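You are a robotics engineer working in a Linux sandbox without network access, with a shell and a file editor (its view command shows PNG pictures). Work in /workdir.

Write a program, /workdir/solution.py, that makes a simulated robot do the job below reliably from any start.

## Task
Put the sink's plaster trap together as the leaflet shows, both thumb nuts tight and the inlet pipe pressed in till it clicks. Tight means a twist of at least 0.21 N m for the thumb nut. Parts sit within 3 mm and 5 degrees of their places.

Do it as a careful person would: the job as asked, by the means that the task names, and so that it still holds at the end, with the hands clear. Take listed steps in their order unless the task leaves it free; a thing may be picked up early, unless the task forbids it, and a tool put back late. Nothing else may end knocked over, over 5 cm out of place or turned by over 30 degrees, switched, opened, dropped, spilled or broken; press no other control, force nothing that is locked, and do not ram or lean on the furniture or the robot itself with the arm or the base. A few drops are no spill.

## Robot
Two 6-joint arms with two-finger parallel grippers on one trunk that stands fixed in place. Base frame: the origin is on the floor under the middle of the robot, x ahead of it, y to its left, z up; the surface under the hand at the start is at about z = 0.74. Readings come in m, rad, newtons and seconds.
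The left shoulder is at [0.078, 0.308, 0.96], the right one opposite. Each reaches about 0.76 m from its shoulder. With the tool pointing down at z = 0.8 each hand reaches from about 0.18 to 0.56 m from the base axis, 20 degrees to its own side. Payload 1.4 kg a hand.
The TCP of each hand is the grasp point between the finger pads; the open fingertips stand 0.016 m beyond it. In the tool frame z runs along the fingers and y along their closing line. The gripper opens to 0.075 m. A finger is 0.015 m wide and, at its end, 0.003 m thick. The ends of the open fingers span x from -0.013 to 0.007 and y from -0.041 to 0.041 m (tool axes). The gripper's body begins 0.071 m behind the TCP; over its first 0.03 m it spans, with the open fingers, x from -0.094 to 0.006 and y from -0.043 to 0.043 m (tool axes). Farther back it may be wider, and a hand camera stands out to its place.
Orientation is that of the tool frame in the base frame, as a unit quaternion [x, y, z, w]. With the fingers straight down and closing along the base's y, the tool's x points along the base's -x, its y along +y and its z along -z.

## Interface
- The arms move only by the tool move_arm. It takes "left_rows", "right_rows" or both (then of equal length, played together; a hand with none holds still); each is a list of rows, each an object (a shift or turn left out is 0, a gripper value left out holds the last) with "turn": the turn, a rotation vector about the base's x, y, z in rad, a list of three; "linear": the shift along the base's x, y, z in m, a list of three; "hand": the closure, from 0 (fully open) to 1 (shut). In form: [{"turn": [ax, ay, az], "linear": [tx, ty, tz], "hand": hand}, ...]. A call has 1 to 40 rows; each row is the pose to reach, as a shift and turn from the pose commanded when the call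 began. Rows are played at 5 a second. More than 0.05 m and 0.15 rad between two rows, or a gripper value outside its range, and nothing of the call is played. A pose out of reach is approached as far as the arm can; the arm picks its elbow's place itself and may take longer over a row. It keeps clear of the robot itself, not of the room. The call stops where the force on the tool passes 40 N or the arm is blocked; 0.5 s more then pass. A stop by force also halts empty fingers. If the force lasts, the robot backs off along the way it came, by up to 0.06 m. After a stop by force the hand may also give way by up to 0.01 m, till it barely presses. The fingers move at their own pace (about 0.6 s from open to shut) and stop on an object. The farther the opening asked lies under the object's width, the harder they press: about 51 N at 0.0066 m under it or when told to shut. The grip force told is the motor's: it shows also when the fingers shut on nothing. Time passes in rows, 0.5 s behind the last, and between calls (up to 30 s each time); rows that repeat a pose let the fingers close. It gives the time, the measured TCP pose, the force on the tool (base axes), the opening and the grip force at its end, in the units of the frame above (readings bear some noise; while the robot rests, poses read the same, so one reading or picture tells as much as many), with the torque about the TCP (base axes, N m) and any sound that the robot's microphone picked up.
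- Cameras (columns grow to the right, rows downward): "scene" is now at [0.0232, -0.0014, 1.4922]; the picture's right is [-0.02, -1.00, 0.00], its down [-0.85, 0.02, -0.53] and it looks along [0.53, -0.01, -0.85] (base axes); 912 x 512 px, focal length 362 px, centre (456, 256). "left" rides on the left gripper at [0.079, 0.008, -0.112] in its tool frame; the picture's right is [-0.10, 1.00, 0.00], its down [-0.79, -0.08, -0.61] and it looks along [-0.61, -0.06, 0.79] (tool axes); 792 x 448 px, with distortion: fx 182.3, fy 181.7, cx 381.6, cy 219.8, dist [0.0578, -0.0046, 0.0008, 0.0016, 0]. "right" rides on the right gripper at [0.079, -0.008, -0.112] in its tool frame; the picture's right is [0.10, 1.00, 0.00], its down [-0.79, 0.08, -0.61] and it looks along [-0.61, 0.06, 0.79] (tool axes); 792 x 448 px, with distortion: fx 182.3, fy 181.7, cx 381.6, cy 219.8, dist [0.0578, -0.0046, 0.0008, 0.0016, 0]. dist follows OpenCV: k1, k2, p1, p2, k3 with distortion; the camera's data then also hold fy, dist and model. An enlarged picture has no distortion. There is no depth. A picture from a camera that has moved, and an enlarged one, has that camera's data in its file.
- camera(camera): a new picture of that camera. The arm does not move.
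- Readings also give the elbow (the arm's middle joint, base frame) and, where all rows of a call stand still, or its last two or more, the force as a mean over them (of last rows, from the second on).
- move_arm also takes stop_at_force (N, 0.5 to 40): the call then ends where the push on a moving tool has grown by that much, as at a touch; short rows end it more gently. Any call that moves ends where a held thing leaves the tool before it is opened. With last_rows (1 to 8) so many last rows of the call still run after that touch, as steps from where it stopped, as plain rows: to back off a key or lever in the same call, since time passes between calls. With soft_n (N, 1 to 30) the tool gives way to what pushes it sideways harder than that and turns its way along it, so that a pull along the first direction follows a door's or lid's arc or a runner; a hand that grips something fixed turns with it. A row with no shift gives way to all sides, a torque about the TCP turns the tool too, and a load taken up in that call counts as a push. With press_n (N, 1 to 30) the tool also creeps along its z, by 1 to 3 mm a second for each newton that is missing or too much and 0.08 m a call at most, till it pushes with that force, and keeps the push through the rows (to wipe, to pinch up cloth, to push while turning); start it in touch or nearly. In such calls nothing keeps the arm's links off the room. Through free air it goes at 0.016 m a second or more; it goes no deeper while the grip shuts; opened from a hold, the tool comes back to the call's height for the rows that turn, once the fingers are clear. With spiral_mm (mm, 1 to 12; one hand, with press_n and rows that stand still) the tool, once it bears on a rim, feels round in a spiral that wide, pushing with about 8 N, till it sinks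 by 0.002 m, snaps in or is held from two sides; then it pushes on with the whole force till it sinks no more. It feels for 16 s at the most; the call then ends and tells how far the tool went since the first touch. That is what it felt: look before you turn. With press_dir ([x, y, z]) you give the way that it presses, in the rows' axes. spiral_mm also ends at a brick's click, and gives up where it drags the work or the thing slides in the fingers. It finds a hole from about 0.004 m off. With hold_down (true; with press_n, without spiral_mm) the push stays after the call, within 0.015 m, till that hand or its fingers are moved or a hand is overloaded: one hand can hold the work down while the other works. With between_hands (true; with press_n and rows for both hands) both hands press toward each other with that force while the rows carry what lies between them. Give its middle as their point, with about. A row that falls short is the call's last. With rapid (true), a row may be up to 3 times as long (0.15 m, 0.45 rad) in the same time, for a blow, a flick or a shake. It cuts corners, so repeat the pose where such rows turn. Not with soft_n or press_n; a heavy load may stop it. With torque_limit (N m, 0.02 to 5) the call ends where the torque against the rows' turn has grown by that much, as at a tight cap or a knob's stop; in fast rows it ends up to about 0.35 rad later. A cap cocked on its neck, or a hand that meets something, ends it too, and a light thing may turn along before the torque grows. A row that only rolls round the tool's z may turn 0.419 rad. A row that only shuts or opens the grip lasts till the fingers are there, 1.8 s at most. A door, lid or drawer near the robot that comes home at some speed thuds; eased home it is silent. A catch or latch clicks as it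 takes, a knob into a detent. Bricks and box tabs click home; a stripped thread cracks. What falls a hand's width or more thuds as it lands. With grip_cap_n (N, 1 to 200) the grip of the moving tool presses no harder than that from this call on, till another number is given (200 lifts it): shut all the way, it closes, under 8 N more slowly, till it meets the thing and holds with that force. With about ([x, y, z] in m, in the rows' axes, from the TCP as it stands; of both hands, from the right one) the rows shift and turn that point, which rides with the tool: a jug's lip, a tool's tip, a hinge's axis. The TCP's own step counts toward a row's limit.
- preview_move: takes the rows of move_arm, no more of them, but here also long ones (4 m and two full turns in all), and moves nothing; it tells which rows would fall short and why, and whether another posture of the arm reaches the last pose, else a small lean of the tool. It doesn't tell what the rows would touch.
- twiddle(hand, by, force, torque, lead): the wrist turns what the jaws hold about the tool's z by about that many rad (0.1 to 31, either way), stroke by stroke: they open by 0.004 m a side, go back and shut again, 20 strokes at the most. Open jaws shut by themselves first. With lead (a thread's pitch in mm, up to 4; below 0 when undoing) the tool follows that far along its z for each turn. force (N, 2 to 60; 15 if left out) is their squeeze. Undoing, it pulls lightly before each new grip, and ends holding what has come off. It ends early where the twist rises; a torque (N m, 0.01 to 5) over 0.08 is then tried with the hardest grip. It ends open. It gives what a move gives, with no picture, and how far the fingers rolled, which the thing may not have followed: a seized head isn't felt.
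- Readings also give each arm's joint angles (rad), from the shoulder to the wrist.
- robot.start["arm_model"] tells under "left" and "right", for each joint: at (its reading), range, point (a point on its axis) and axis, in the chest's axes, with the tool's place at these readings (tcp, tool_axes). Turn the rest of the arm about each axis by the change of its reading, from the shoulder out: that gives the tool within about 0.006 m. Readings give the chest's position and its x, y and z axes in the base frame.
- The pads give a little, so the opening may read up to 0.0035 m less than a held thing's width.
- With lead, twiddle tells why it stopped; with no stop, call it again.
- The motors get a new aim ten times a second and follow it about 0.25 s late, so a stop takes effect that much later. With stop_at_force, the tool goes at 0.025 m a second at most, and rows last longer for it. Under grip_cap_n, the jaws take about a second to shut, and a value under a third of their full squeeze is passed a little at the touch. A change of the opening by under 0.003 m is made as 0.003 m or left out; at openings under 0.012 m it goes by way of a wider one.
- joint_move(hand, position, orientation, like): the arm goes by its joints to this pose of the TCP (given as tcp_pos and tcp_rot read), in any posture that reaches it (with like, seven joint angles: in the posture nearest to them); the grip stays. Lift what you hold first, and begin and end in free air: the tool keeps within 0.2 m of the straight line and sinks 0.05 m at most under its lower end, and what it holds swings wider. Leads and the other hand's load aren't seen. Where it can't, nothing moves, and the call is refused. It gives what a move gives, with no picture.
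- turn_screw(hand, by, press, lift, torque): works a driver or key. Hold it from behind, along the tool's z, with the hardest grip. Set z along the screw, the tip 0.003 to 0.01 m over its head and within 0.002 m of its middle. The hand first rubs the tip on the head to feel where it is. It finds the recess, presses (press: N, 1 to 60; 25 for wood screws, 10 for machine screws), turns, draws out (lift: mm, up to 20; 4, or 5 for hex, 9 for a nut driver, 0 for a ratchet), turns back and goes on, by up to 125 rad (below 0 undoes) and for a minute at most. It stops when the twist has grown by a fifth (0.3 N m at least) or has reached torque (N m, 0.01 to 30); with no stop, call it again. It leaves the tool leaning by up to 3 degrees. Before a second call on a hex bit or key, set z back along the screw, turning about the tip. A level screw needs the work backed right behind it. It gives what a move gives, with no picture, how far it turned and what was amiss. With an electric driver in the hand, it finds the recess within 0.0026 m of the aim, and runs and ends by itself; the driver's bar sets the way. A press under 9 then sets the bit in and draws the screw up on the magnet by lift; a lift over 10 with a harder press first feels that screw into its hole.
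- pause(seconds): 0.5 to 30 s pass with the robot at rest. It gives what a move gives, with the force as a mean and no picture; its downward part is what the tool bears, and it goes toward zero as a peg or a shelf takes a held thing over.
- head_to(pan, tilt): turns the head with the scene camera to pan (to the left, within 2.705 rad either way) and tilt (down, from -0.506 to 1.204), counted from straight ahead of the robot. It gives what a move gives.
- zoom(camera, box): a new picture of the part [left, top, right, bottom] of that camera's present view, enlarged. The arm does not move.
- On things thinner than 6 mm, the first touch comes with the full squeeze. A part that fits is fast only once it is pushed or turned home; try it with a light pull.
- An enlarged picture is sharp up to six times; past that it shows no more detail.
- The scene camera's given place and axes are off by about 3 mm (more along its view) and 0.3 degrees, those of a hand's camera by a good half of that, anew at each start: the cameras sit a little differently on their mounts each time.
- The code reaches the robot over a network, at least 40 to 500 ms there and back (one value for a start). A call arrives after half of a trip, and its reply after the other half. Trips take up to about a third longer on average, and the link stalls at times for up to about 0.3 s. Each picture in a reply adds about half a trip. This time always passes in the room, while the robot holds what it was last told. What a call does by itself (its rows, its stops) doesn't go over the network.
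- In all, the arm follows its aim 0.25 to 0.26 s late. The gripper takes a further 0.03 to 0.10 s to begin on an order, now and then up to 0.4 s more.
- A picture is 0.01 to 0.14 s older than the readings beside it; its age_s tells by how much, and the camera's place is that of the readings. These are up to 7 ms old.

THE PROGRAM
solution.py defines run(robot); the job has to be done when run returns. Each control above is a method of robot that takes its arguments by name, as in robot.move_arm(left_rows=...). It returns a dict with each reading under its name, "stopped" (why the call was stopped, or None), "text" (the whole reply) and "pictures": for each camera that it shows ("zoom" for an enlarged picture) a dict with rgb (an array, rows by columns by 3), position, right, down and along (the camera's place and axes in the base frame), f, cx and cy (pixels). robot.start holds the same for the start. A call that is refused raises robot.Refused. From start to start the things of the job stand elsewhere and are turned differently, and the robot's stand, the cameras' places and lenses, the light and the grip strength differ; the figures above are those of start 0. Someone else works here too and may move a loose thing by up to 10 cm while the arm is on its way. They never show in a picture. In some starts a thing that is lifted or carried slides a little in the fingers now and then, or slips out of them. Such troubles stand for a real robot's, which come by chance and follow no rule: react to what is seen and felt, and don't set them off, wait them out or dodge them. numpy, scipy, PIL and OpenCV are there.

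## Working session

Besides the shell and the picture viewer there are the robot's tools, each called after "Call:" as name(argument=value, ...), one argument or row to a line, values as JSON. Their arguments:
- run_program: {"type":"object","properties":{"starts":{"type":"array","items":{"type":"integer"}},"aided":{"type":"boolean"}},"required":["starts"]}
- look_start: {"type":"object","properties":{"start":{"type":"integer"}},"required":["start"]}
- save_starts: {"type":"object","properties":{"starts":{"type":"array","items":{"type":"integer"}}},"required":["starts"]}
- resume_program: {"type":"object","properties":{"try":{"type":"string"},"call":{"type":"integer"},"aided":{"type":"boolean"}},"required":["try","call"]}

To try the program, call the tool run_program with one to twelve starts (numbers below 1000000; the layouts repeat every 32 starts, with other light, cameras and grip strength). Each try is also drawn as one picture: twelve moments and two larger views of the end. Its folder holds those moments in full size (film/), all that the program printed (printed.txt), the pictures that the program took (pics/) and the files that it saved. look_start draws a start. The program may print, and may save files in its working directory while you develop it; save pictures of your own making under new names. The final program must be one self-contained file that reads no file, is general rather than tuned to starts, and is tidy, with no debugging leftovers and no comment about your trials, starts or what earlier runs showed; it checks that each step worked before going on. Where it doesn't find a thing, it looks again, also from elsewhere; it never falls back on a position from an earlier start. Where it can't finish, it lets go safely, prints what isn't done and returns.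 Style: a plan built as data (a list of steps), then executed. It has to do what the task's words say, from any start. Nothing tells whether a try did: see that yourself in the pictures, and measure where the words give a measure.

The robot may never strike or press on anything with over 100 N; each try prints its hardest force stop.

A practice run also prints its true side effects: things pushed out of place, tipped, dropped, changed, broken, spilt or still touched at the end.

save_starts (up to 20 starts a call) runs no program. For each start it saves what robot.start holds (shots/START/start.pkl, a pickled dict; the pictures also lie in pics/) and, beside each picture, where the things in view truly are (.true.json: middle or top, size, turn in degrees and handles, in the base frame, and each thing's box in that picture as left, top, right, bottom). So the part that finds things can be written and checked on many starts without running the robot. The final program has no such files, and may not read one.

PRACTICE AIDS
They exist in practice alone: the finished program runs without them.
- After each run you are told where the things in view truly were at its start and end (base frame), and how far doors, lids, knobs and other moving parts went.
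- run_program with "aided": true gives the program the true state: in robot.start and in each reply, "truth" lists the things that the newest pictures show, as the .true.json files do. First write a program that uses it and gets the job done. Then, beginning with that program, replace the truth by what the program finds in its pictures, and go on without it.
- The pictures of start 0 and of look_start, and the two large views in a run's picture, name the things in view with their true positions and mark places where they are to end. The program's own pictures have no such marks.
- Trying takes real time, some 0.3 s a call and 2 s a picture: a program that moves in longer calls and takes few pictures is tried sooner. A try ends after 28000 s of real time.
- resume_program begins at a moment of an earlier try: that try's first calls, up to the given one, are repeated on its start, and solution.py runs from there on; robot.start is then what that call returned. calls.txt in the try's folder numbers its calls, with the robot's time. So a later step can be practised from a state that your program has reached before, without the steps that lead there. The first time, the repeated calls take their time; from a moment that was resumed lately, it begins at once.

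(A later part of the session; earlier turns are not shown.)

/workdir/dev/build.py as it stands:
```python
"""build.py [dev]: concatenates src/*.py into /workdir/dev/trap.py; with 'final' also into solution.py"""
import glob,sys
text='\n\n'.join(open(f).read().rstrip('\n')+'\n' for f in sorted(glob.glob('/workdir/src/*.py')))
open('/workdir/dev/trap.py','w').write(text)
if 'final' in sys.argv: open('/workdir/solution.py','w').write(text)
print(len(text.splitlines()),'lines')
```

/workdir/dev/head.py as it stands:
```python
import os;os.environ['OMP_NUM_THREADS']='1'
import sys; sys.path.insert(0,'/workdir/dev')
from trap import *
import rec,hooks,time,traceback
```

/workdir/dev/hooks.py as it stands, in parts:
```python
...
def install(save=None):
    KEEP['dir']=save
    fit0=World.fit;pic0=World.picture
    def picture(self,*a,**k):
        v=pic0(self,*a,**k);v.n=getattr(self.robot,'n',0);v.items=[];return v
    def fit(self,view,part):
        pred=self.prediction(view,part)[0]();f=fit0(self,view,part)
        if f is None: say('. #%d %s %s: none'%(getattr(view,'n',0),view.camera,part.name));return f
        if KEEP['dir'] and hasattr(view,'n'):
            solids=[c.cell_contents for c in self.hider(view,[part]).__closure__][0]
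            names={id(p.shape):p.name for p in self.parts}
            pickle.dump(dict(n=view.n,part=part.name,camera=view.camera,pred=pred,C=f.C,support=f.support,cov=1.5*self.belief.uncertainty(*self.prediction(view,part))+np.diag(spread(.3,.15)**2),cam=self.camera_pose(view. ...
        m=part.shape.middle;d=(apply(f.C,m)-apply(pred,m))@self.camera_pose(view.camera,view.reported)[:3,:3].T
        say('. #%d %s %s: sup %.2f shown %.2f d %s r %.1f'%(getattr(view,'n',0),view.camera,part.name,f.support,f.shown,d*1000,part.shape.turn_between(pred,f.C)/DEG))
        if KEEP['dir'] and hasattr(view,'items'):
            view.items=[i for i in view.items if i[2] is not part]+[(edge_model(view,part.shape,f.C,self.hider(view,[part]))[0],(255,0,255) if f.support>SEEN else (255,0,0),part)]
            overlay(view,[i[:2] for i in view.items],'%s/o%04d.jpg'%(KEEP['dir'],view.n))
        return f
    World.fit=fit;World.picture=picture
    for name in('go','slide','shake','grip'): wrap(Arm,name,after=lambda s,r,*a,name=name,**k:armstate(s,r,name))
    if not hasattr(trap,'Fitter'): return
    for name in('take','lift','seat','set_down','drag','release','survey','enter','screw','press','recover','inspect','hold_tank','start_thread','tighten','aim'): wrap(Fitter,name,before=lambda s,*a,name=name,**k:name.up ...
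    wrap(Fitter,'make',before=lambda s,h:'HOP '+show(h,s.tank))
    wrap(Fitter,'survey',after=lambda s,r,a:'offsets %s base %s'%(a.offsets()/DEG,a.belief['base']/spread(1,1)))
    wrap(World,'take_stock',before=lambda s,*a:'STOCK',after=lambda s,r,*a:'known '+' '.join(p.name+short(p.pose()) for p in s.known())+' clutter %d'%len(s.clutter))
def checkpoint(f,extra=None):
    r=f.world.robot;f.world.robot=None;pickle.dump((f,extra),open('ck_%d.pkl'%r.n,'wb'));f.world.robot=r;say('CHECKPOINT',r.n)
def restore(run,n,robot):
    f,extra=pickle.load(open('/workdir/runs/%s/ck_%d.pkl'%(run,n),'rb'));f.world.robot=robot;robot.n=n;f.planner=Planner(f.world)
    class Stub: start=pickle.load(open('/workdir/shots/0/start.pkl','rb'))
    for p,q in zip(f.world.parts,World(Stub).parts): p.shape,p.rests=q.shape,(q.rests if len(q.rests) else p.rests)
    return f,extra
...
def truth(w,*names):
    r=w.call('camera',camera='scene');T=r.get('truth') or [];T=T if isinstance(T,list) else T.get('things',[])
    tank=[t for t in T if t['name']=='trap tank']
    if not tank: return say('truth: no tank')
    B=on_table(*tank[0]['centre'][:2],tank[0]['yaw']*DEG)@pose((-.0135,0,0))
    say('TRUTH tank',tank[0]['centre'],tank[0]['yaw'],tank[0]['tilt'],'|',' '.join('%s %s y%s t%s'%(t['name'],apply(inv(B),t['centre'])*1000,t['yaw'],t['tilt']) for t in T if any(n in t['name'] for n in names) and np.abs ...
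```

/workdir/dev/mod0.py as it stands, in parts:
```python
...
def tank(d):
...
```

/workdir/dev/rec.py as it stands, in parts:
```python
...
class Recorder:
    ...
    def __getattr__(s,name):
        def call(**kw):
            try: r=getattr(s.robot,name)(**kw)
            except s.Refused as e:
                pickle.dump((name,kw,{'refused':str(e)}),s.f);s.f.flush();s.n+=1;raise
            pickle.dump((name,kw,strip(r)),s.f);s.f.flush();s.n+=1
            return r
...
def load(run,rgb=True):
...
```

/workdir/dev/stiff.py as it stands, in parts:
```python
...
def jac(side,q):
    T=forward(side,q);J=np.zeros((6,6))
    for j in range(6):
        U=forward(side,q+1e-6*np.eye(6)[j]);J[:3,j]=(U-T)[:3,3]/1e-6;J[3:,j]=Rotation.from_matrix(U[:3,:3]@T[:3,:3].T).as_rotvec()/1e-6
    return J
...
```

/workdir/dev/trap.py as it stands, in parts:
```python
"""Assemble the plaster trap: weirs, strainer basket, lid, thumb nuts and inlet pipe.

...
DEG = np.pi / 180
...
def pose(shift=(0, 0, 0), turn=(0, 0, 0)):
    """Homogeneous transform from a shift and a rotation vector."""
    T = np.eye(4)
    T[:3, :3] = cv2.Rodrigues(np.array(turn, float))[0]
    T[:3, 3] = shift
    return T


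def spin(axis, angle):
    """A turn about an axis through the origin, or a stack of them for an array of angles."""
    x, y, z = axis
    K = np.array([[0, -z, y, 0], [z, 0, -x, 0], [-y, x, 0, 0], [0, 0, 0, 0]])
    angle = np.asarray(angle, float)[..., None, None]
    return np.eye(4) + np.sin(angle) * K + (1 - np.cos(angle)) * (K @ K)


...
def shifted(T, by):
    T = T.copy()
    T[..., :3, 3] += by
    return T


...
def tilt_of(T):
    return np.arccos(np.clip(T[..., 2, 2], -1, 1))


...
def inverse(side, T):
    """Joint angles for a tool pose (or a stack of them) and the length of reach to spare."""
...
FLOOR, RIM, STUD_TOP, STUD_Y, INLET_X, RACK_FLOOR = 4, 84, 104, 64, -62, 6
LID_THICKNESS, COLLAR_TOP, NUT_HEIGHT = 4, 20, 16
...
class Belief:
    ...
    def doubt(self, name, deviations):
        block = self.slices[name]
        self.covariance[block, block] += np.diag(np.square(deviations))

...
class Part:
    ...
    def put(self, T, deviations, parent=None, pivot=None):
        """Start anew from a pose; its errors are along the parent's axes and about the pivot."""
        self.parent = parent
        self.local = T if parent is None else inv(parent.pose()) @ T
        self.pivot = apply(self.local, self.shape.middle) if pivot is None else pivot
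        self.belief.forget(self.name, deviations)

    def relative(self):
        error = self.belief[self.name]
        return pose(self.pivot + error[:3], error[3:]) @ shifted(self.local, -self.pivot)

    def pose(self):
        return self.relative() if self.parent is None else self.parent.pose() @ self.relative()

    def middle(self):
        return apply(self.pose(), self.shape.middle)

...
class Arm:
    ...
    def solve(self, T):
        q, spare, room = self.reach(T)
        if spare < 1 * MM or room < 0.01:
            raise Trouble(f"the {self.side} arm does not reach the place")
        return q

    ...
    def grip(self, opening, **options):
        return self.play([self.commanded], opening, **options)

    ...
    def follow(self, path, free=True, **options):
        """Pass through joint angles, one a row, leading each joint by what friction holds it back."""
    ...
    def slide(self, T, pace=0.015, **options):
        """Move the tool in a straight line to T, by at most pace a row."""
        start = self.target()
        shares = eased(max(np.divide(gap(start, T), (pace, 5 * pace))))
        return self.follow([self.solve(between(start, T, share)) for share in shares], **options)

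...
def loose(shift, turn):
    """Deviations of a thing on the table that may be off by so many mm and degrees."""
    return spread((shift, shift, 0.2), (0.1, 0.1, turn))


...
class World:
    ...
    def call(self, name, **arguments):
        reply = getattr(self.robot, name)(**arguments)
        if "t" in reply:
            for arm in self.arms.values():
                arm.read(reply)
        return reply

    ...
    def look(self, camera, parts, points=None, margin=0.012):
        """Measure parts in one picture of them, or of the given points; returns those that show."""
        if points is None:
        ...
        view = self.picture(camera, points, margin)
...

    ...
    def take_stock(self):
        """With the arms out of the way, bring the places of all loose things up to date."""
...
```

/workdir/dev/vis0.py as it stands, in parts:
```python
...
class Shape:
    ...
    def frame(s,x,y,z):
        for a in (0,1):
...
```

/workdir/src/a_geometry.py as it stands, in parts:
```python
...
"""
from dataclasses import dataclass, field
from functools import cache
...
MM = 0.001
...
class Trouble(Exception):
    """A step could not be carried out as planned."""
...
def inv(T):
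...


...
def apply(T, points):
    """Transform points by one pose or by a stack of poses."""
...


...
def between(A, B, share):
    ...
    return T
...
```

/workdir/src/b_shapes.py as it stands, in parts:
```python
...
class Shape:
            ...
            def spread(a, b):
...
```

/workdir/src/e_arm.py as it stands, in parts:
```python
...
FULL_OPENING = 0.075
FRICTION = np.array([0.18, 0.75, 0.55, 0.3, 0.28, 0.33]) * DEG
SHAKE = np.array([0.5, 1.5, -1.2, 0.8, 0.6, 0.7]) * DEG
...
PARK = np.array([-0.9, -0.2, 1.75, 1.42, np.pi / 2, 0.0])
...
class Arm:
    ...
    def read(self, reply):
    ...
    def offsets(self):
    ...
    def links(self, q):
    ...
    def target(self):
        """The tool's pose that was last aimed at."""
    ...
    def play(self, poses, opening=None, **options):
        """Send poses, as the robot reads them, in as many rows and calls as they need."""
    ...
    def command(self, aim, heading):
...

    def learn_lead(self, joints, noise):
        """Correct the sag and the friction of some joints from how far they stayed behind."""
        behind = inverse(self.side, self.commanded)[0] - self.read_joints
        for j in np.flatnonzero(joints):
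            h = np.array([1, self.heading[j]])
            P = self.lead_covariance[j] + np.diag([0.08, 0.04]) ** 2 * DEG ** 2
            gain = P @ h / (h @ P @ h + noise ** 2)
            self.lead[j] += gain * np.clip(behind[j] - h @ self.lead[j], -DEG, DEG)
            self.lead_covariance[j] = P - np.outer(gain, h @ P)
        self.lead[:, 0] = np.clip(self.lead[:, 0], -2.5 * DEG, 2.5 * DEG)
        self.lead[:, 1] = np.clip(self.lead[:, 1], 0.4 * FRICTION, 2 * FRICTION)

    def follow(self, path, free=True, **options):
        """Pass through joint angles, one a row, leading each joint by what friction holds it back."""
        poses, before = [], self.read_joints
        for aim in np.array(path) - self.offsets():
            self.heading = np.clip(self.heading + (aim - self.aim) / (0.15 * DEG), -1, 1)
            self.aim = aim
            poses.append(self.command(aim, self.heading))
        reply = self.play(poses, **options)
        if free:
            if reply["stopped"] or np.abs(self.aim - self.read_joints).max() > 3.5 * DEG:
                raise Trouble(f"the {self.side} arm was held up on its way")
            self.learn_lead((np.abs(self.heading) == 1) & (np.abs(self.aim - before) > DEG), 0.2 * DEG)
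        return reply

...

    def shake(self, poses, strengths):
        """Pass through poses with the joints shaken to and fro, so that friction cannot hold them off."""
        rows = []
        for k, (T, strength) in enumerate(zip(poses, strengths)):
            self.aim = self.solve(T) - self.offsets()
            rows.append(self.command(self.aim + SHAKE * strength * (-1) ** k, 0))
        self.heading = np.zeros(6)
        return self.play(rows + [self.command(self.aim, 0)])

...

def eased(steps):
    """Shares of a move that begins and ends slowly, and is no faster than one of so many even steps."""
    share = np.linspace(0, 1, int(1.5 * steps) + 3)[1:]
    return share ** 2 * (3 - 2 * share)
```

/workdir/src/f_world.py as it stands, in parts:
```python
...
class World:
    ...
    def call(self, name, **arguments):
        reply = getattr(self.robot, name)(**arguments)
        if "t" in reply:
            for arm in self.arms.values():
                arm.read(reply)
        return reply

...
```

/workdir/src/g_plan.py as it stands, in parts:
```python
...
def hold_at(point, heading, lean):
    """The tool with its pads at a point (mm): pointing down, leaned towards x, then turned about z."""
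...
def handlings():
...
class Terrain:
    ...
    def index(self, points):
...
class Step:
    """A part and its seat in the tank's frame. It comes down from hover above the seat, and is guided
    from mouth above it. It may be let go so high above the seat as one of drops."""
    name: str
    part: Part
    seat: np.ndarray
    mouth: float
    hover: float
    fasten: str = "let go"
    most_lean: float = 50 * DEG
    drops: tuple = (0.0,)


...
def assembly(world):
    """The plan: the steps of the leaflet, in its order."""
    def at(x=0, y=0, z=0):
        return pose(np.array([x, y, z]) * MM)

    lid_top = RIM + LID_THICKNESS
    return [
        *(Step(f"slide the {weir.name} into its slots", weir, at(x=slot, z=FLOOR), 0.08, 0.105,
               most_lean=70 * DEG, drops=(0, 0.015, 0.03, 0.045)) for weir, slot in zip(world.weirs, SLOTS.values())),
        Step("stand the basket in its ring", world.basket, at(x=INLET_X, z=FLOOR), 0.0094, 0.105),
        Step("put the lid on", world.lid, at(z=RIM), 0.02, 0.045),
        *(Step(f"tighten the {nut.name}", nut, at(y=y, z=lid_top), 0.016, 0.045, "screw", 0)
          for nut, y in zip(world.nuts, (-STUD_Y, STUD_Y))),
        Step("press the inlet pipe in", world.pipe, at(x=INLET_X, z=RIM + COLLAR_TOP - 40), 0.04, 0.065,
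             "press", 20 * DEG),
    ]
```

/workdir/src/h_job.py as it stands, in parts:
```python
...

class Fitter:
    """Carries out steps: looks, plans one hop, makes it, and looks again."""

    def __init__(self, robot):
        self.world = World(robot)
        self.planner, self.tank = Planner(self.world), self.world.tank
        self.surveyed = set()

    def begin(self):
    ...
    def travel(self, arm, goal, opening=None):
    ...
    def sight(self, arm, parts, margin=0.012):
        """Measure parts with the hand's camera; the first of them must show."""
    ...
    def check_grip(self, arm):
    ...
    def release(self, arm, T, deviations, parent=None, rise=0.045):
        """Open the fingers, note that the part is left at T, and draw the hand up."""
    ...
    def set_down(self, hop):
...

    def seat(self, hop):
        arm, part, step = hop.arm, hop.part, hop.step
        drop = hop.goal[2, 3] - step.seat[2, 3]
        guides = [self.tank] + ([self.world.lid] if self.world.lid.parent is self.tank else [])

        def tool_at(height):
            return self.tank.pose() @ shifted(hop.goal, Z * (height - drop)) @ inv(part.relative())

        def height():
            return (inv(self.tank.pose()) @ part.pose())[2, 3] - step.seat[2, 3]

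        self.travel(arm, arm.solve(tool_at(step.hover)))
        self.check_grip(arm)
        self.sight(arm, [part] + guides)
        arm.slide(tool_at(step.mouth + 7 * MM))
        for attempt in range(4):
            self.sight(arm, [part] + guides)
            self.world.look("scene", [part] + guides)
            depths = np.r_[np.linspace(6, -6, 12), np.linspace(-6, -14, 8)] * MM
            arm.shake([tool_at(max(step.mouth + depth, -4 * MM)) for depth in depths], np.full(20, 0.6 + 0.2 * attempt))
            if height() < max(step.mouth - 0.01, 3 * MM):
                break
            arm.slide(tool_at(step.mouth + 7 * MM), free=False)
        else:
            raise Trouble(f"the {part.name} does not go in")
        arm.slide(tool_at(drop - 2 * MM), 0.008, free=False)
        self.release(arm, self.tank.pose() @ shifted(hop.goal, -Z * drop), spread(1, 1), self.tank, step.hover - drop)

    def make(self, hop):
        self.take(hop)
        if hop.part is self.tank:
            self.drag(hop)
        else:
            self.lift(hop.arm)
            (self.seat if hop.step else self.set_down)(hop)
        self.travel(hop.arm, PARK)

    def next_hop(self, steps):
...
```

```bash
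cd /workdir; grep -v -e '^grip' -e '^$' runs/023*/log.txt | sed -e 's/ r at \[[^]]*\]//' -e 's/TRUTH tank//' -e 's/thumb nut//' | paste - - | tr -s ' '
```

```text
first #290 err [ 1.87 0.62 -0.39] F [ 2.6 2.9 -0.7] w 26.2 tq 0.04 0.10 0.16 behind [-0.23 -0.93 0.82 -0.1 -0.17 1.27] tilt 0.2 q6 13	 [0.337, -0.079, 0.792] -122.0 0 | [ 0.24 -63.7 97. ] y-23.0 t0
press #295 err [ 2.95 1.47 11.58] F [ 0.2 -0.1 8.6] w 25.0 tq 0.09 0.14 -0.01 behind [ 0.04 1.73 1.53 -1.99 -1.24 -0.49] tilt 0.2 q6 -35	 [0.337, -0.079, 0.792] -122.0 0 | [ -0.6 -64.23 97. ] y-23.0 t0
press #297 err [ 7.51 2.7 24.67] F [ 1.2 1.5 16.2] w 25.0 tq 0.11 0.06 0.01 behind [ 0.08 3.34 2.39 -3.27 -2.16 -0.45] tilt 0.3 q6 -35	 [0.337, -0.079, 0.792] -122.0 0 | [ -0.6 -64.23 97. ] y-23.0 t0
press #299 err [11.59 3.83 35.61] F [ 1.1 0.7 22.5] w 25.0 tq 0.10 -0.07 -0.06 behind [ 0.13 4.69 3.14 -4.47 -2.9 -0.23] tilt 0.4 q6 -35	 [0.337, -0.079, 0.792] -122.0 0 | [ -0.6 -64.23 97. ] y-23.0 t0
nudge 5 #301 err [ 9.32 2.68 35.71] F [-2.1 -2.1 19. ] w 25.0 tq 0.16 -0.07 0.30 behind [-0.61 4.82 1.99 -4.69 -1.94 2.18] tilt 0.4 q6 -28	 [0.337, -0.079, 0.792] -122.0 0 | [ -0.6 -64.23 97. ] y-31.0 t0
nudge 11 #303 err [ 7.96 2.46 35.81] F [-1.1 0.1 16.8] w 25.0 tq 0.02 0.05 0.37 behind [-0.63 4.69 2.18 -5.07 -1.42 2.92] tilt 0.5 q6 -23	 [0.337, -0.079, 0.792] -123.0 0 | [ 0.52 -64.47 97. ] y-36.0 t0
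nudge 17 #305 err [ 7.66 2.82 35.62] F [-1.9 -1.3 17.5] w 25.0 tq 0.11 -0.02 0.39 behind [-0.54 4.46 2.48 -5.22 -1.06 2.81] tilt 0.5 q6 -17	 [0.336, -0.081, 0.792] -125.0 0 | [ -0.01 -64.39 97. ] y-43.0 t0
nudge 23 #307 err [ 8.78 2.14 35.48] F [-0.5 -1.3 18.6] w 25.0 tq 0.05 0.00 0.40 behind [-0.35 4.53 2.37 -4.97 -0.92 3.45] tilt 0.5 q6 -13	 [0.336, -0.085, 0.793] -129.0 1 | [ 0.3 -64.74 97. ] y-48.0 t1
nudge 29 #309 err [ 9.98 2.07 35.28] F [-1.9 -2.9 17.9] w 25.0 tq 0.01 -0.03 0.40 behind [-0.34 4.55 2.33 -4.65 -1.19 3.41] tilt 1.2 q6 -7	 [0.334, -0.09, 0.793] -134.0 1 | [ 0.36 -64.13 97. ] y-54.0 t1
nudge 35 #311 err [11.19 1.57 34.86] F [-1.3 -2.1 18. ] w 25.0 tq 0.02 -0.14 0.39 behind [-0.21 4.4 2.47 -4.59 -1.39 3.13] tilt 1.9 q6 -2	 [0.331, -0.096, 0.794] -140.0 2 | [ -0.68 -65.12 96. ] y-61.0 t2
nudge 41 #313 err [12.07 1.43 34.98] F [-0.1 -1.1 17.2] w 25.0 tq -0.05 0.03 0.38 behind [-0.33 4.21 2.76 -4.46 -1.81 3.35] tilt 2.8 q6 3	 [0.328, -0.1, 0.794] -145.0 3 | [ -0.76 -65.7 96. ] y-66.0 t3
nudge 47 #315 err [11.29 2.57 35.1 ] F [ 2.4 0.6 22.3] w 25.0 tq -0.08 0.25 0.17 behind [-0.25 3.75 3.31 -4.34 -1.47 2.08] tilt 2.9 q6 10	 [0.328, -0.1, 0.794] -146.0 2 | [ 0.39 -65.94 96. ] y-74.0 t3
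nudge 53 #317 err [11.03 4.27 35.22] F [ 1.6 0.3 17.6] w 25.0 tq -0.20 -0.07 0.19 behind [-0.25 3.69 2.93 -3.73 -0.99 2.05] tilt 3.0 q6 15	 [0.328, -0.101, 0.794] -146.0 2 | [ 0.39 -65.94 96. ] y-80.0 t2
nudge 59 #319 err [10.83 5.94 35.16] F [ 0.8 -0.6 18.4] w 25.0 tq -0.19 -0.08 0.21 behind [-0.3 3.73 2.93 -3.55 -0.72 1.69] tilt 3.2 q6 21	 [0.326, -0.101, 0.793] -148.0 2 | [ 0.15 -64.77 96. ] y-86.0 t2
nudge 65 #321 err [11.24 7.08 35.28] F [ 2.7 -0.3 18.8] w 25.0 tq 0.04 0.15 0.19 behind [-0.19 3.98 2.67 -3.07 -0.2 2.02] tilt 3.2 q6 26	 [0.325, -0.102, 0.793] -149.0 1 | [ -0.09 -65.33 97. ] y-92.0 t1
nudge 71 #323 err [12.05 8.56 35.22] F [ 1.5 2.1 14.3] w 25.0 tq -0.48 0.03 0.25 behind [-0.15 3.78 3. -3.08 0.16 2.41] tilt 3.2 q6 31	 [0.323, -0.102, 0.793] -151.0 1 | [ 0.45 -64.8 97. ] y-98.0 t1
nudge 77 #325 err [12.51 11.08 34.79] F [ 2.1 -0.5 19.7] w 25.0 tq 0.19 0.00 0.22 behind [-0.34 3.71 3.1 -2.77 0.18 1.91] tilt 3.6 q6 37	 [0.32, -0.103, 0.793] -154.0 1 | [ 0.72 -64.98 97. ] y-104.0 t1
nudge 83 #327 err [13.39 12.7 35.11] F [ 0.5 0.7 13. ] w 25.0 tq -0.40 -0.09 0.26 behind [-0.09 3.73 3.17 -2.43 0.97 2.19] tilt 3.3 q6 42	 [0.318, -0.103, 0.793] -156.0 1 | [ 0.26 -64.16 97. ] y-110.0 t1
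nudge 89 #329 err [14.98 13.74 35. ] F [ 1.2 0.2 14.3] w 25.0 tq -0.25 0.13 0.27 behind [-0.02 3.71 3.24 -2.11 1. 2.07] tilt 3.5 q6 48	 [0.314, -0.105, 0.792] -160.0 0 | [ -0.27 -64.16 97. ] y-116.0 t0
```

```bash
cd /workdir; grep -v -e '^TRUTH' -e '^$' runs/023*/log.txt | cut -c1-60 | head -14; ls runs/023_start1/film runs/021_start1/ov | tail -30; cd dev; python3 - <<'EOF'
import rec
L=rec.load('/workdir/runs/023_start1')
print(L[-2][2]['text'][:900]);print([t for t in L[-1][2]['truth'] if 'nut' in t['name']])
EOF
```

```text
first #290 r at [282.   -36.44 849.94] err [ 1.87  0.62 -0.3
grip #292 r at [281.33 -36.25 849.54] err [ 1.23  0.79 -0.79
grip #294 r at [281.71 -38.09 849.19] err [-0.32 -0.01 -1.18
press #295 r at [280.89 -37.5  847.97] err [ 2.95  1.47 11.5
press #297 r at [280.79 -37.51 847.26] err [ 7.51  2.7  24.6
press #299 r at [280.6  -37.8  846.54] err [11.59  3.83 35.6
nudge 5 #301 r at [280.9  -38.33 846.66] err [ 9.32  2.68 35
nudge 11 #303 r at [281.   -38.47 846.77] err [ 7.96  2.46 3
nudge 17 #305 r at [282.04 -38.25 846.58] err [ 7.66  2.82 3
nudge 23 #307 r at [284.39 -39.25 846.45] err [ 8.78  2.14 3
nudge 29 #309 r at [286.68 -39.86 846.25] err [ 9.98  2.07 3
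nudge 35 #311 r at [288.85 -41.07 845.84] err [11.19  1.57 3
nudge 41 #313 r at [290.52 -42.1  845.97] err [12.07  1.43 3
nudge 47 #315 r at [290.36 -42.02 846.09] err [11.29  2.57 3
runs/021_start1/ov:
fits.pkl
o0209.jpg
o0216.jpg
o0223.jpg
o0230.jpg
o0237.jpg
o0244.jpg
o0251.jpg
o0258.jpg
o0265.jpg
o0272.jpg
o0279.jpg
o0286.jpg
o0291.jpg

runs/023_start1/film:
00_645s.png
01_657s.png
02_660s.png
03_662s.png
04_666s.png
05_670s.png
06_674s.png
07_679s.png
08_683s.png
09_685s.png
10_689s.png
11_691s.png
t: 690.7
left_tcp_pos: [0.1859, 0.4563, 1.0444]
left_tcp_rot: [-0.46, 0.885, 0.028, 0.075]
left_wrist_force: [-0.1, 0.1, 0.0]
left_mean force: [0.12, -0.06, -0.53]
left_torque: [0.01, -0.02, 0.0]
left_grip_width: 0.0218
left_grasp_force: 0.1
left_joint angles: [-0.913, -0.215, 0.0, 1.742, 1.454, 1.559, 0.045]
left_elbow: [0.038, 0.271, 1.2179]
right_tcp_pos: [0.301, -0.0408, 0.8466]
right_tcp_rot: [0.088, 0.996, -0.003, 0.022]
right_wrist_force: [1.2, 0.2, 14.3]
right_mean force: [1.45, 0.41, 15.3]
right_torque: [-0.25, 0.13, 0.27]
right_grip_width: 0.025
right_grasp_force: 55.3
right_joint angles: [0.74, 0.489, 0.0, 1.751, 0.876, 1.607, 0.916]
right_elbow: [0.1659, -0.203, 1.193]
right joints allow a turn about the tool's z of: [1.047, -3.142]
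chest position: [0.0, -0.0002, 0.9601]
chest axes: [[1.0, 0.0, 0.0001], [0.0, 1.0, 0.0], [-0.0001, 0.0, 1.0]]
head pan, tilt: [-0.002, 1.0]
[{'name': 'thumb nut', 'centre': [0.305, -0.04, 0.837], 'size': [0.028, 0.028, 0.016], 'yaw': -116.0, 'tilt': 0, 'foot_top_z': [0.829, 0.845]}]
```

View /workdir/runs/021_start1/ov/o0291.jpg

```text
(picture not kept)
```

```bash
cd /workdir; cat dev/head.py - > solution.py <<'EOF'
RESUME=('021_start1',289)
from stiff import jac
K=np.array([80,80,80,10,10,10.])
def run(robot):
    sys.stdout=open('log.txt','w',buffering=1);os.mkdir('ov');hooks.install('ov');robot=rec.Recorder(robot)
    f,hop=hooks.restore(*RESUME,robot);w=f.world
    try:
        arm,part,step=hop.arm,hop.part,hop.step
        def tell(r,what):
            T=w.call('camera',camera='scene')['truth'];tank=[t for t in T if t['name']=='trap tank'][0];nut=[t for t in T if t['name']=='thumb nut' and t['centre'][2]>.8][0]
            print('>',what,'at',arm.pose()[:3,3]*1000,'F',np.array(r['right_wrist_force']),'tq %.2f %.2f %.2f'%tuple(r['right_torque']),'b6 %.1f'%((inverse(arm.side,arm.commanded)[0]-arm.read_joints)[5]/DEG),'tilt %.1f q6 %.0f w %.1f'%(tilt_of(arm.pose()@spin(Y,np.pi))/DEG,arm.joints()[5]/DEG,arm.opening*1000),'tank',tank['yaw'],tank['tilt'],'rel',(nut['yaw']-tank['yaw']+180)%360-180,r.get('heard') or '',r['stopped'] or '')
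        def tool(a): return f.tank.pose()@shifted(hop.goal,Z*.024)@spin(Z,-a*DEG)@spin(Y,np.pi)@pose(X*.001)
        def joints(a,F=0):
            q=arm.solve(tool(a));force=-Z*F;lever=f.tank.pose()[:3,1]*.015
            return q+jac(arm.side,q).T@np.r_[force,np.cross(lever,force)]/K
        for stroke in range(3):
            arm.grip(.04);arm.slide(tool(-30),free=False)
            w.belief.doubt('tank',loose(4,6));w.look(arm.side,[w.lid,f.tank,part]);arm.slide(tool(-30),free=False);arm.grip(0)
            tell(arm.follow([joints(-30,F) for F in (5,10,15,20,25,25,25)],free=False),'press');F=25
            for a in range(-20,41,10):
                r=arm.follow([joints(a-k,F) for k in (8,6,4,2,0,0,0)],free=False);tell(r,'nudge %d'%a)
                if r['stopped']: break
            arm.follow([joints(a-3,F) for F in (25,20,15,10,5,0)],free=False)
    except Exception: traceback.print_exc(file=sys.stdout)
EOF
```

```text
(no output)
```

Call:
resume_program(
  try="021_start1",
  call=289,
  aided=true,
)

```text
start 1: the program ran to its end; ended at 729 s after 66 calls; force stops 0; side effects: trap nut1 is still touched; picture: runs/024_start1/film.png
truly, at the start (base frame, m): trap tank middle [0.559, -0.057, 0.792], turned -89.0 degrees; tall blue weir middle [0.5, 0.15, 0.784], turned -90.0 degrees; middle yellow weir middle [0.5, 0.11, 0.779], turned -90.0 degrees; low green weir middle [0.5, 0.19, 0.774], turned -90.0 degrees; strainer basket middle [0.543, -0.284, 0.778], turned 108.0 degrees; trap lid middle [0.381, -0.044, 0.753], turned -92.0 degrees; thumb nut middle [0.509, -0.204, 0.748], turned 101.0 degrees; thumb nut middle [0.312, -0.212, 0.748], turned 162.0 degrees; inlet pipe middle [0.631, -0.254, 0.759], turned 103.0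 degrees; brown mailer right front ear middle [0.338, 0.499, 0.741], turned to -0.0 degrees (shut 90.0, open 0.0); yellow pot middle [0.4, 0.352, 0.754], turned -78.0 degrees; brown mailer right inner wall middle [0.411, 0.434, 0.741], turned to 0.0 degrees (shut 90.0, open 0.0); brown mailer right wall top middle [0.411, 0.462, 0.741], turned to 0.0 degrees (shut 90.0, open 0.0); brown mailer right outer wall middle [0.411, 0.491, 0.741], turned to -0.0 degrees (shut 90.0, open 0.0); plaster tablet middle [0.485, 0.348, 0.75], turned -4.0 degrees; brown mailer front wall middle [0.337, 0.62, 0.741], turned to 0.0 degrees (shut 90.0, open 0.0)
truly, at the end (base frame, m): trap tank middle [0.293, -0.101, 0.792], turned -167.0 degrees; tall blue weir middle [0.333, -0.091, 0.782], turned -167.0 degrees; middle yellow weir middle [0.293, -0.1, 0.777], turned -167.0 degrees; low green weir middle [0.253, -0.11, 0.772], turned -167.0 degrees; strainer basket middle [0.367, -0.085, 0.782], turned 111.0 degrees; trap lid middle [0.305, -0.098, 0.838], turned -167.0 degrees; thumb nut middle [0.509, -0.204, 0.748], turned 101.0 degrees; thumb nut middle [0.292, -0.036, 0.838], turned -146.0 degrees; inlet pipe middle [0.631, -0.254, 0.759], turned 103.0 degrees; brown mailer right front ear middle [0.338, 0.499, 0.741], turned to -0.0 degrees (shut 90.0, open 0.0); brown mailer front wall middle [0.337, 0.62, 0.741], turned to 0.0 degrees (shut 90.0, open 0.0); yellow pot middle [0.4, 0.352, 0.754], turned -78.0 degrees; brown mailer right wall top middle [0.411, 0.462, 0.741], turned to 0.0 degrees (shut 90.0, open 0.0); brown mailer right inner wall middle [0.411, 0.434, 0.741], turned to 0.0 degrees (shut 90.0, open 0.0); brown mailer right outer wall middle [0.411, 0.491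, 0.741], turned to -0.0 degrees (shut 90.0, open 0.0); brown mailer middle [0.411, 0.62, 0.741], turned -90.0 degrees
truly, parts that move: brown mailer right front ear turns from 90 (shut) to 0 (open) degrees: -0 at the start, -0 to -0 on the way, -0 at the end; brown mailer right inner wall turns from 90 (shut) to 0 (open) degrees: 0 at the start, 0 to 0 on the way, 0 at the end; brown mailer right wall top turns from 90 (shut) to 0 (open) degrees: 0 at the start, 0 to 0 on the way, 0 at the end; brown mailer right outer wall turns from 90 (shut) to 0 (open) degrees: -0 at the start, -0 to -0 on the way, -0 at the end; brown mailer front wall turns from 90 (shut) to 0 (open) degrees: 0 at the start, 0 to 0 on the way, 0 at the end; brown mailer right back ear turns from 90 (shut) to 0 (open) degrees: 0 at the start, 0 to 0 on the way, 0 at the end
```

```bash
cd /workdir; grep -e '^>' -e Error -e Trouble runs/024*/log.txt | tr -s ' '
```

```text
> press at [280.38 -39.65 848.74] F [ 1.8 1.5 24.5] tq -0.22 -0.29 0.09 b6 0.2 tilt 0.9 q6 -26 w 26.6 tank -102.0 0 rel 127.0 
> nudge -20 at [281.48 -38.17 850.04] F [-0.3 0.5 24.4] tq -0.21 -0.17 0.07 b6 1.0 tilt 0.7 q6 -17 w 26.6 tank -102.0 0 rel 118.0 
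> nudge -10 at [281.32 -38.12 849.96] F [ 0.9 0.4 24.9] tq -0.11 -0.13 0.12 b6 1.2 tilt 0.8 q6 -9 w 26.6 tank -102.0 0 rel 108.0 
> nudge 0 at [280.84 -37.93 850.01] F [-0.6 -0.5 26.3] tq -0.01 -0.24 0.16 b6 1.0 tilt 0.6 q6 0 w 26.6 tank -102.0 0 rel 98.0 
> nudge 10 at [280.39 -39.28 849.08] F [ 2.3 2.9 24.2] tq -0.38 -0.07 0.16 b6 1.3 tilt 0.7 q6 9 w 26.6 tank -102.0 0 rel 88.0 
> nudge 20 at [281.51 -38.7 849.97] F [ 0.9 0.9 23.3] tq -0.24 -0.06 0.24 b6 1.7 tilt 0.3 q6 18 w 26.6 tank -102.0 0 rel 79.0 
> nudge 30 at [281.4 -38.95 849.77] F [ 0.2 2.1 22.2] tq -0.16 -0.05 0.25 b6 1.9 tilt 0.2 q6 26 w 26.6 tank -102.0 0 rel 70.0 
> nudge 40 at [281.08 -38.91 849.11] F [ 0.8 1.8 17.6] tq -0.19 -0.23 0.20 b6 1.8 tilt 0.2 q6 36 w 26.6 tank -102.0 0 rel 61.0 
> press at [276.66 -37.07 847.78] F [ 1.9 -0.3 22.3] tq -0.02 -0.24 -0.01 b6 -0.5 tilt 1.1 q6 -25 w 25.3 tank -102.0 0 rel 63.0 
> nudge -20 at [278.3 -38.06 847.09] F [-0.4 -0.9 22.3] tq -0.14 -0.46 0.23 b6 1.9 tilt 1.1 q6 -18 w 25.0 tank -102.0 0 rel 59.0 
> nudge -10 at [278.13 -37.62 846.48] F [-0.1 -0.5 21.9] tq -0.22 -0.08 0.31 b6 2.2 tilt 1.2 q6 -10 w 25.0 tank -102.0 0 rel 51.0 
> nudge 0 at [277.58 -37.58 845.83] F [ 0.8 -0.1 24.7] tq -0.10 0.22 0.33 b6 2.1 tilt 1.2 q6 -0 w 25.3 tank -102.0 0 rel 41.0 
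> nudge 10 at [276.43 -37.31 845.52] F [-0.6 2.3 20.1] tq -0.29 -0.44 0.44 b6 3.0 tilt 1.2 q6 8 w 25.3 tank -103.0 0 rel 34.0 
> nudge 20 at [277.69 -37.68 845.24] F [-0.5 4.5 18.4] tq -0.66 -0.77 0.52 b6 2.8 tilt 0.7 q6 17 w 25.3 tank -109.0 0 rel 30.0 
> nudge 30 at [279.33 -38.54 844.51] F [ 0. 3.4 15.1] tq -0.45 -0.44 0.44 b6 2.8 tilt 0.6 q6 26 w 25.3 tank -113.0 0 rel 24.0 
> nudge 40 at [282.73 -40.18 844. ] F [ 4.3 2.7 19.8] tq -0.33 0.09 0.44 b6 2.6 tilt 1.1 q6 35 w 25.3 tank -122.0 1 rel 22.0 
> press at [278. -37.8 847.51] F [ 1.1 1.5 24.4] tq -0.14 -0.28 -0.10 b6 -0.4 tilt 0.8 q6 -26 w 26.6 tank -122.0 0 rel 22.0 
> nudge -20 at [280.28 -37.54 847.35] F [-0.9 -0.6 21.6] tq -0.07 -0.10 0.28 b6 2.4 tilt 0.6 q6 -19 w 26.2 tank -122.0 0 rel 22.0 
> nudge -10 at [281.04 -36.57 846.45] F [ 0.1 0.7 20.9] tq -0.19 -0.08 0.35 b6 2.5 tilt 0.5 q6 -10 w 25.0 tank -122.0 0 rel 22.0 
> nudge 0 at [284.6 -38.04 846.26] F [-0.8 -1.8 21.5] tq 0.00 -0.20 0.47 b6 3.9 tilt 0.3 q6 -2 w 25.0 tank -128.0 1 rel 22.0 
> nudge 10 at [288.46 -40.19 845.63] F [ 3.4 1.4 22.4] tq -0.16 -0.20 0.44 b6 3.7 tilt 1.5 q6 7 w 25.0 tank -138.0 2 rel 22.0 
> nudge 20 at [290.42 -41.37 845.6 ] F [ 3. 1.3 20.5] tq -0.25 0.02 0.33 b6 2.8 tilt 2.8 q6 16 w 25.0 tank -149.0 2 rel 22.0 
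> nudge 30 at [290.94 -40.96 845.37] F [ 1.9 0.4 21. ] tq 0.07 -0.23 0.33 b6 2.6 tilt 2.8 q6 26 w 25.0 tank -159.0 2 rel 22.0 
> nudge 40 at [290.83 -41.15 844.96] F [ 2.3 2. 18.1] tq -0.88 0.09 0.35 b6 2.3 tilt 2.9 q6 35 w 25.0 tank -168.0 1 rel 21.0 
```

```bash
cd /workdir
python3 - <<'EOF'
import re
p='/workdir/src/e_arm.py';s=open(p).read()
s=s.replace('''FRICTION = np.array([0.18''','''STIFFNESS = np.array([80.0, 80.0, 80.0, 10.0, 10.0, 10.0])
FRICTION = np.array([0.18''')
s=s.replace('''    def learn_lead(self, joints, noise):
        """Correct the sag and the friction of some joints from how far they stayed behind."""
        behind = inverse(self.side, self.commanded)[0] - self.read_joints
        for j''','''    def behind(self):
        return inverse(self.side, self.commanded)[0] - self.read_joints

    def learn_lead(self, joints):
        """Correct the sag and the friction of some joints from how far they stayed behind."""
        behind = self.behind()
        for j''').replace("(h @ P @ h + noise ** 2)","(h @ P @ h + (0.2 * DEG) ** 2)")
s=s.replace('''    def follow(self, path, free=True, **options):
        """Pass through joint angles, one a row, leading each joint by what friction holds it back."""
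        poses, before = [], self.read_joints
        for aim in np.array(path) - self.offsets():
            self.heading = np.clip(self.heading + (aim - self.aim) / (0.15 * DEG), -1, 1)
            self.aim = aim
            poses.append(self.command(aim, self.heading))''','''    def follow(self, path, free=True, strains=0.0, **options):
        """Pass through joint angles, one a row, leading each joint by what friction holds it back."""
        poses, before, path = [], self.read_joints, np.array(path) - self.offsets()
        for aim, strained in zip(path, path + strains):
            self.heading = np.clip(self.heading + (aim - self.aim) / (0.15 * DEG), -1, 1)
            self.aim = aim
            poses.append(self.command(strained, self.heading))''')
s=s.replace("(np.abs(self.aim - before) > DEG), 0.2 * DEG)","(np.abs(self.aim - before) > DEG))")
a=s.index("    def shake(self, poses");b=s.index("def eased(")
s=s[:a]+'''    def strain(self, q, point):
        """How far the joints give for each newton with which the tool bears down on a point."""
        T, moved = self.links(q)[3], self.links(q + 1e-6 * np.eye(6))[3]
        return (point[2] - apply(moved @ inv(T), point)[:, 2]) / 1e-6 / STIFFNESS

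    def bear(self, poses, forces, point):
        """Pass through poses while bearing straight down on a point with the given forces."""
        path = [self.solve(T) for T in poses]
        strains = np.array([self.strain(q, point) for q in path]) * np.reshape(forces, (-1, 1))
        return self.follow(path, False, strains)

    def shake(self, poses, strength):
        """Pass through poses with the joints shaken to and fro, so that friction cannot hold them off."""
        rows = []
        for k, T in enumerate(poses):
            self.aim = self.solve(T) - self.offsets()
            rows.append(self.command(self.aim + SHAKE * strength * (-1) ** k, 0))
        self.heading = np.zeros(6)
        return self.play(rows + [self.command(self.aim, 0)])

    def roll_torque(self, reply):
        """The torque against a clockwise roll: the mean of its reading and of what the last joint's lag tells."""
        lag = abs(self.behind()[5] - self.lead[5, 0]) - FRICTION[5]
        return (reply[self.side + "_torque"][2] + STIFFNESS[5] * lag) / 2


'''+s[b:]
open(p,'w').write(s)
p='/workdir/src/f_world.py';s=open(p).read()
s=s.replace('''        if "t" in reply:
''','''        self.sounds += re.findall("[a-z]+", str(reply.get("heard") or ""))
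        if "t" in reply:
''')
open(p,'w').write(s)
p='/workdir/src/a_geometry.py';s=open(p).read()
s=s.replace("from dataclasses import","import re\nfrom dataclasses import")
open(p,'w').write(s)

p='/workdir/src/h_job.py';s=open(p).read()
a=s.index("    def seat(self, hop):");b=s.index("    def make(self, hop):")
s=s[:a]+'''    def height(self, step):
        """How far the step's part is above its seat."""
        return (inv(self.tank.pose()) @ step.part.pose())[2, 3] - step.seat[2, 3]

    def tool_over(self, hop, height, turn=0.0):
        """The tool's pose with the held part at a height above its seat, turned clockwise."""
        goal = shifted(hop.goal, Z * (height + hop.step.seat[2, 3] - hop.goal[2, 3]))
        return self.tank.pose() @ goal @ spin(Z, -turn * DEG) @ inv(hop.part.relative())

    def guides(self):
        return [self.tank] + ([self.world.lid] if self.world.lid.parent is self.tank else [])

    def enter(self, hop):
        """Bring the held part into the mouth of its seat."""
        arm, part, step = hop.arm, hop.part, hop.step
        self.travel(arm, arm.solve(self.tool_over(hop, step.hover)))
        self.check_grip(arm)
        self.sight(arm, [part] + self.guides())
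        for attempt in range(4):
            arm.slide(self.tool_over(hop, step.mouth + 7 * MM), free=attempt == 0)
            self.sight(arm, [part] + self.guides())
            self.world.look("scene", [part] + self.guides())
            heights = np.maximum(step.mouth + np.r_[np.linspace(6, -6, 12), np.linspace(-6, -14, 8)] * MM, -4 * MM)
            arm.shake([self.tool_over(hop, height) for height in heights], 0.6 + 0.2 * attempt)
            for turn in (-90, 90) if step.fasten == "screw" else ():
                arm.bear([self.tool_over(hop, THREAD_START, angle) for angle in
                          np.interp(eased(12), (0, 1), (min(-turn, 0), turn))], 3, part.middle())
            if self.height(step) < max(step.mouth - 7 * MM, 3 * MM):
                return
        raise Trouble(f"the {part.name} does not go in")

    def lower(self, hop):
        drop = hop.goal[2, 3] - hop.step.seat[2, 3]
        hop.arm.slide(self.tool_over(hop, drop - 2 * MM), 0.008, free=False)
        self.release(hop.arm, self.tank.pose() @ shifted(hop.goal, -Z * drop), spread(1, 1), self.tank,
                     hop.step.hover - drop)

    def stroke(self, arm, nut, roll, half, force, limit):
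        """Roll the open fingers back round a nut, grip it and turn it on, bearing down on it so that the
        tank stays put. Ends at a limit of the twist; returns the twist and the roll reached."""
        def tool(angle):
            top = apply(nut.pose(), Z * NUT_HEIGHT * MM)
            out = top - arm.links(PARK)[0, :3, 3]
            return hold_at(top / MM, np.arctan2(out[1], out[0]) / DEG - angle, 0)

        def rolls(start, end, pace):
            return [tool(start + (end - start) * share) for share in eased(abs(end - start) / pace)]

        arm.bear(rolls(roll, -half, 15), 0, nut.middle())
        self.tank.put(self.tank.pose(), loose(1.5, 4), pivot=nut.middle())
        self.world.belief.doubt(nut.name, spread((0, 0, 0.7), 0))
        self.sight(arm, [nut] + self.guides()[::-1])
        arm.slide(tool(-half), free=False)
        arm.grip(0)
        if abs(arm.opening + MM - self.planner.handlings[nut.name].width) > 3.5 * MM:
            raise Trouble(f"the fingers miss the {nut.name}")
        point = between(nut.pose(), self.tank.pose(), 0.25)[:3, 3]
        arm.bear([tool(-half)] * 4, np.linspace(0.25, 1, 4) * force, point)
        for roll in np.linspace(-half, half, 5)[1:]:
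            twist = arm.roll_torque(arm.bear(rolls(roll - half / 2, roll, 12), force, point))
            print('> roll %.0f twist %.2f b6 %.2f tz %.2f z %.1f w %.1f h %.1f' % (roll, twist, arm.behind()[5] / DEG, self.world.robot.last[arm.side + "_torque"][2], (arm.pose() - tool(roll))[2, 3] / MM, arm.opening / MM, nut.relative()[2, 3] / MM))
            if twist > limit:
                break
        arm.bear([tool(roll - 2)] * 3, np.linspace(0.6, 0, 3) * force, point)
        arm.grip(0.04)
        nut.local[2, 3] = max(nut.local[2, 3] - (roll + half) / 360 * PITCH, (RIM + LID_THICKNESS) * MM)
        return twist, roll

    def screw(self, hop):
        arm, nut, height = hop.arm, hop.part, self.height(hop.step)
        arm.held = None
        arm.grip(0.04)
        nut.put(self.tank.pose() @ shifted(hop.goal, Z * height), spread((0.3, 0.3, 1), 0.3), self.tank)
        twist, roll = 0.0, 90
        for _ in range(30):
            if twist > SNUG:
                twist, roll = self.stroke(arm, nut, roll, 30, 24, TIGHT)
                if twist > TIGHT:
                    break
            else:
                twist, roll = self.stroke(arm, nut, roll, 90, 10 if self.height(hop.step) < 4 * MM else 4, SNUG)
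        else:
            raise Trouble(f"the {nut.name} does not get tight")
        arm.slide(shifted(arm.target(), Z * 0.03), free=False)

    def press(self, hop):
        raise Trouble("no press yet")

'''+s[b:]
s=s.replace('''            (self.seat if hop.step else self.set_down)(hop)
''','''            if hop.step:
                self.enter(hop)
                getattr(self, hop.step.fasten)(hop)
            else:
                self.set_down(hop)
''')
s=s.replace('''class Fitter:''','''THREAD_START, PITCH = 6 * MM, 1 * MM
SNUG, TIGHT = 0.18, 0.37


class Fitter:''')
open(p,'w').write(s)
p='/workdir/src/g_plan.py';s=open(p).read()
s=s.replace('fasten: str = "let go"','fasten: str = "lower"')
open(p,'w').write(s)
p='/workdir/dev/rec.py';s=open(p).read()
s=s.replace("s.f.flush();s.n+=1\n            return r","s.f.flush();s.n+=1;s.last=r\n            return r")
open(p,'w').write(s)
p='/workdir/dev/hooks.py';s=open(p).read()
s=s.replace("('go','slide','shake','grip')","('go','slide','shake','grip','bear')").replace("'enter','screw'","'enter','lower','stroke','screw'")
open(p,'w').write(s)
EOF
python3 dev/build.py; cat runs/016_start1/solution.py | sed -n 5,40p; cd dev; python3 - <<'EOF'
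import rec
for run in ('017_start1','016_start1'):
  for n,k,r in rec.load('/workdir/runs/'+run):
    if 'heard' in r: print(run,n,repr(r['heard']),[l for l in r['text'].split('\n') if 'heard' in l])
EOF
```

```text
1748 lines
RESUME=('014_start1',134)
def run(robot):
    sys.stdout=open('log.txt','w',buffering=1);os.mkdir('ov');hooks.install('ov');robot=rec.Recorder(robot)
    if RESUME: f,_=hooks.restore(*RESUME,robot)
    else: f=Fitter(robot);f.begin()
    try:
        for n in range(7):
            if n or not RESUME: f.world.take_stock();hooks.checkpoint(f)
            steps=[s for s in assembly(f.world) if s.part.parent is not f.tank]
            if steps[0].fasten!='let go': break
            hop=f.next_hop(steps)
            try: f.make(hop)
            except Trouble:
                if hop.arm.held: raise
                f.travel(hop.arm,PARK)
    except Exception: traceback.print_exc(file=sys.stdout)
017_start1 twiddle 'thud, thud' ['heard: thud, thud']
```

```bash
cd /workdir; python3 - <<'EOF'
p='/workdir/src/g_plan.py';s=open(p).read()
s=s.replace('''    """A part and its seat in the tank's frame. It comes down from hover above the seat, and is guided
    from mouth above it. It may be let go so high above the seat as one of drops."""''','''    """A part, its seat in the tank's frame and the skill that fastens it. Heights count from the seat: the
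    part comes down from hover, meets its guides at mouth and is well in them at inside. It may be let
    go at any of the drops."""''')
s=s.replace('''    mouth: float
    hover: float
''','''    hover: float
    mouth: float
    inside: float
''')
s=s.replace("FLOOR), 0.08, 0.105,","FLOOR), 0.105, 0.08, 0.07,").replace("FLOOR), 0.0094, 0.105)","FLOOR), 0.105, 0.0094, 0.003)").replace("RIM), 0.02, 0.045)","RIM), 0.045, 0.02, 0.01)").replace("0.016, 0.045, \"screw\"","0.045, 0.016, 0.009, \"screw\"").replace("0.04, 0.065,","0.065, 0.04, 0.035,")
open(p,'w').write(s)
p='/workdir/src/h_job.py';s=open(p).read()
s=s.replace("< max(step.mouth - 7 * MM, 3 * MM)","< step.inside")
open(p,'w').write(s)
EOF
python3 dev/build.py
cat dev/head.py - > solution.py <<'EOF'
RESUME=('016_start1',177)
def run(robot):
    sys.stdout=open('log.txt','w',buffering=1);os.mkdir('ov');hooks.install('ov');robot=rec.Recorder(robot)
    if RESUME: f,_=hooks.restore(*RESUME,robot)
    else: f=Fitter(robot);f.begin()
    try:
        for n in range(7):
            if n or not RESUME: f.world.take_stock();hooks.truth(f.world,'nut');hooks.checkpoint(f)
            steps=[s for s in assembly(f.world) if s.part.parent is not f.tank]
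            hop=f.next_hop(steps)
            if hop.step and hop.step.fasten=='press': break
            try: f.make(hop)
            except Trouble:
                if hop.arm.held: raise
                f.travel(hop.arm,PARK)
    except Exception: traceback.print_exc(file=sys.stdout)
EOF
```

```text
1750 lines
```

Call:
resume_program(
  try="016_start1",
  call=177,
  aided=true,
)

```text
start 1: the program ran to its end; ended at 699 s after 160 calls; force stops 0; side effects: none; picture: runs/025_start1/film.png
truly, at the start (base frame, m): trap tank middle [0.559, -0.057, 0.792], turned -89.0 degrees; tall blue weir middle [0.5, 0.15, 0.784], turned -90.0 degrees; middle yellow weir middle [0.5, 0.11, 0.779], turned -90.0 degrees; low green weir middle [0.5, 0.19, 0.774], turned -90.0 degrees; strainer basket middle [0.543, -0.284, 0.778], turned 108.0 degrees; trap lid middle [0.381, -0.044, 0.753], turned -92.0 degrees; thumb nut middle [0.509, -0.204, 0.748], turned 101.0 degrees; thumb nut middle [0.312, -0.212, 0.748], turned 162.0 degrees; inlet pipe middle [0.631, -0.254, 0.759], turned 103.0 degrees; brown mailer right front ear middle [0.338, 0.499, 0.741], turned to -0.0 degrees (shut 90.0, open 0.0); yellow pot middle [0.4, 0.352, 0.754], turned -78.0 degrees; brown mailer right inner wall middle [0.411, 0.434, 0.741], turned to 0.0 degrees (shut 90.0, open 0.0); brown mailer right wall top middle [0.411, 0.462, 0.741], turned to 0.0 degrees (shut 90.0, open 0.0); brown mailer right outer wall middle [0.411, 0.491, 0.741], turned to -0.0 degrees (shut 90.0, open 0.0); plaster tablet middle [0.485, 0.348, 0.75], turned -4.0 degrees; brown mailer front wall middle [0.337, 0.62, 0.741], turned to 0.0 degrees (shut 90.0, open 0.0)
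truly, at the end (base frame, m): trap tank middle [0.345, -0.027, 0.792], turned -61.0 degrees; tall blue weir middle [0.325, 0.01, 0.782], turned -61.0 degrees; middle yellow weir middle [0.345, -0.026, 0.777], turned -61.0 degrees; low green weir middle [0.365, -0.062, 0.772], turned -61.0 degrees; strainer basket middle [0.309, 0.039, 0.782], turned -147.0 degrees; trap lid middle [0.339, -0.016, 0.837], turned -61.0 degrees; thumb nut middle [0.509, -0.204, 0.748], turned 101.0 degrees; thumb nut middle [0.282, -0.046, 0.837], turned -63.0 degrees; inlet pipe middle [0.631, -0.254, 0.759], turned 103.0 degrees; brown mailer right front ear middle [0.338, 0.499, 0.741], turned to -0.0 degrees (shut 90.0, open 0.0); brown mailer front wall middle [0.337, 0.62, 0.741], turned to 0.0 degrees (shut 90.0, open 0.0); yellow pot middle [0.4, 0.352, 0.754], turned -78.0 degrees; brown mailer right wall top middle [0.411, 0.462, 0.741], turned to 0.0 degrees (shut 90.0, open 0.0); brown mailer right inner wall middle [0.411, 0.434, 0.741], turned to 0.0 degrees (shut 90.0, open 0.0); brown mailer right outer wall middle [0.411, 0.491, 0.741], turned to -0.0 degrees (shut 90.0, open 0.0); brown mailer middle [0.411, 0.62, 0.741], turned -90.0 degrees
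truly, parts that move: brown mailer right front ear turns from 90 (shut) to 0 (open) degrees: -0 at the start, -0 to -0 on the way, -0 at the end; brown mailer right inner wall turns from 90 (shut) to 0 (open) degrees: 0 at the start, 0 to 0 on the way, 0 at the end; brown mailer right wall top turns from 90 (shut) to 0 (open) degrees: 0 at the start, 0 to 0 on the way, 0 at the end; brown mailer right outer wall turns from 90 (shut) to 0 (open) degrees: -0 at the start, -0 to -0 on the way, -0 at the end; brown mailer front wall turns from 90 (shut) to 0 (open) degrees: 0 at the start, 0 to 0 on the way, 0 at the end
```

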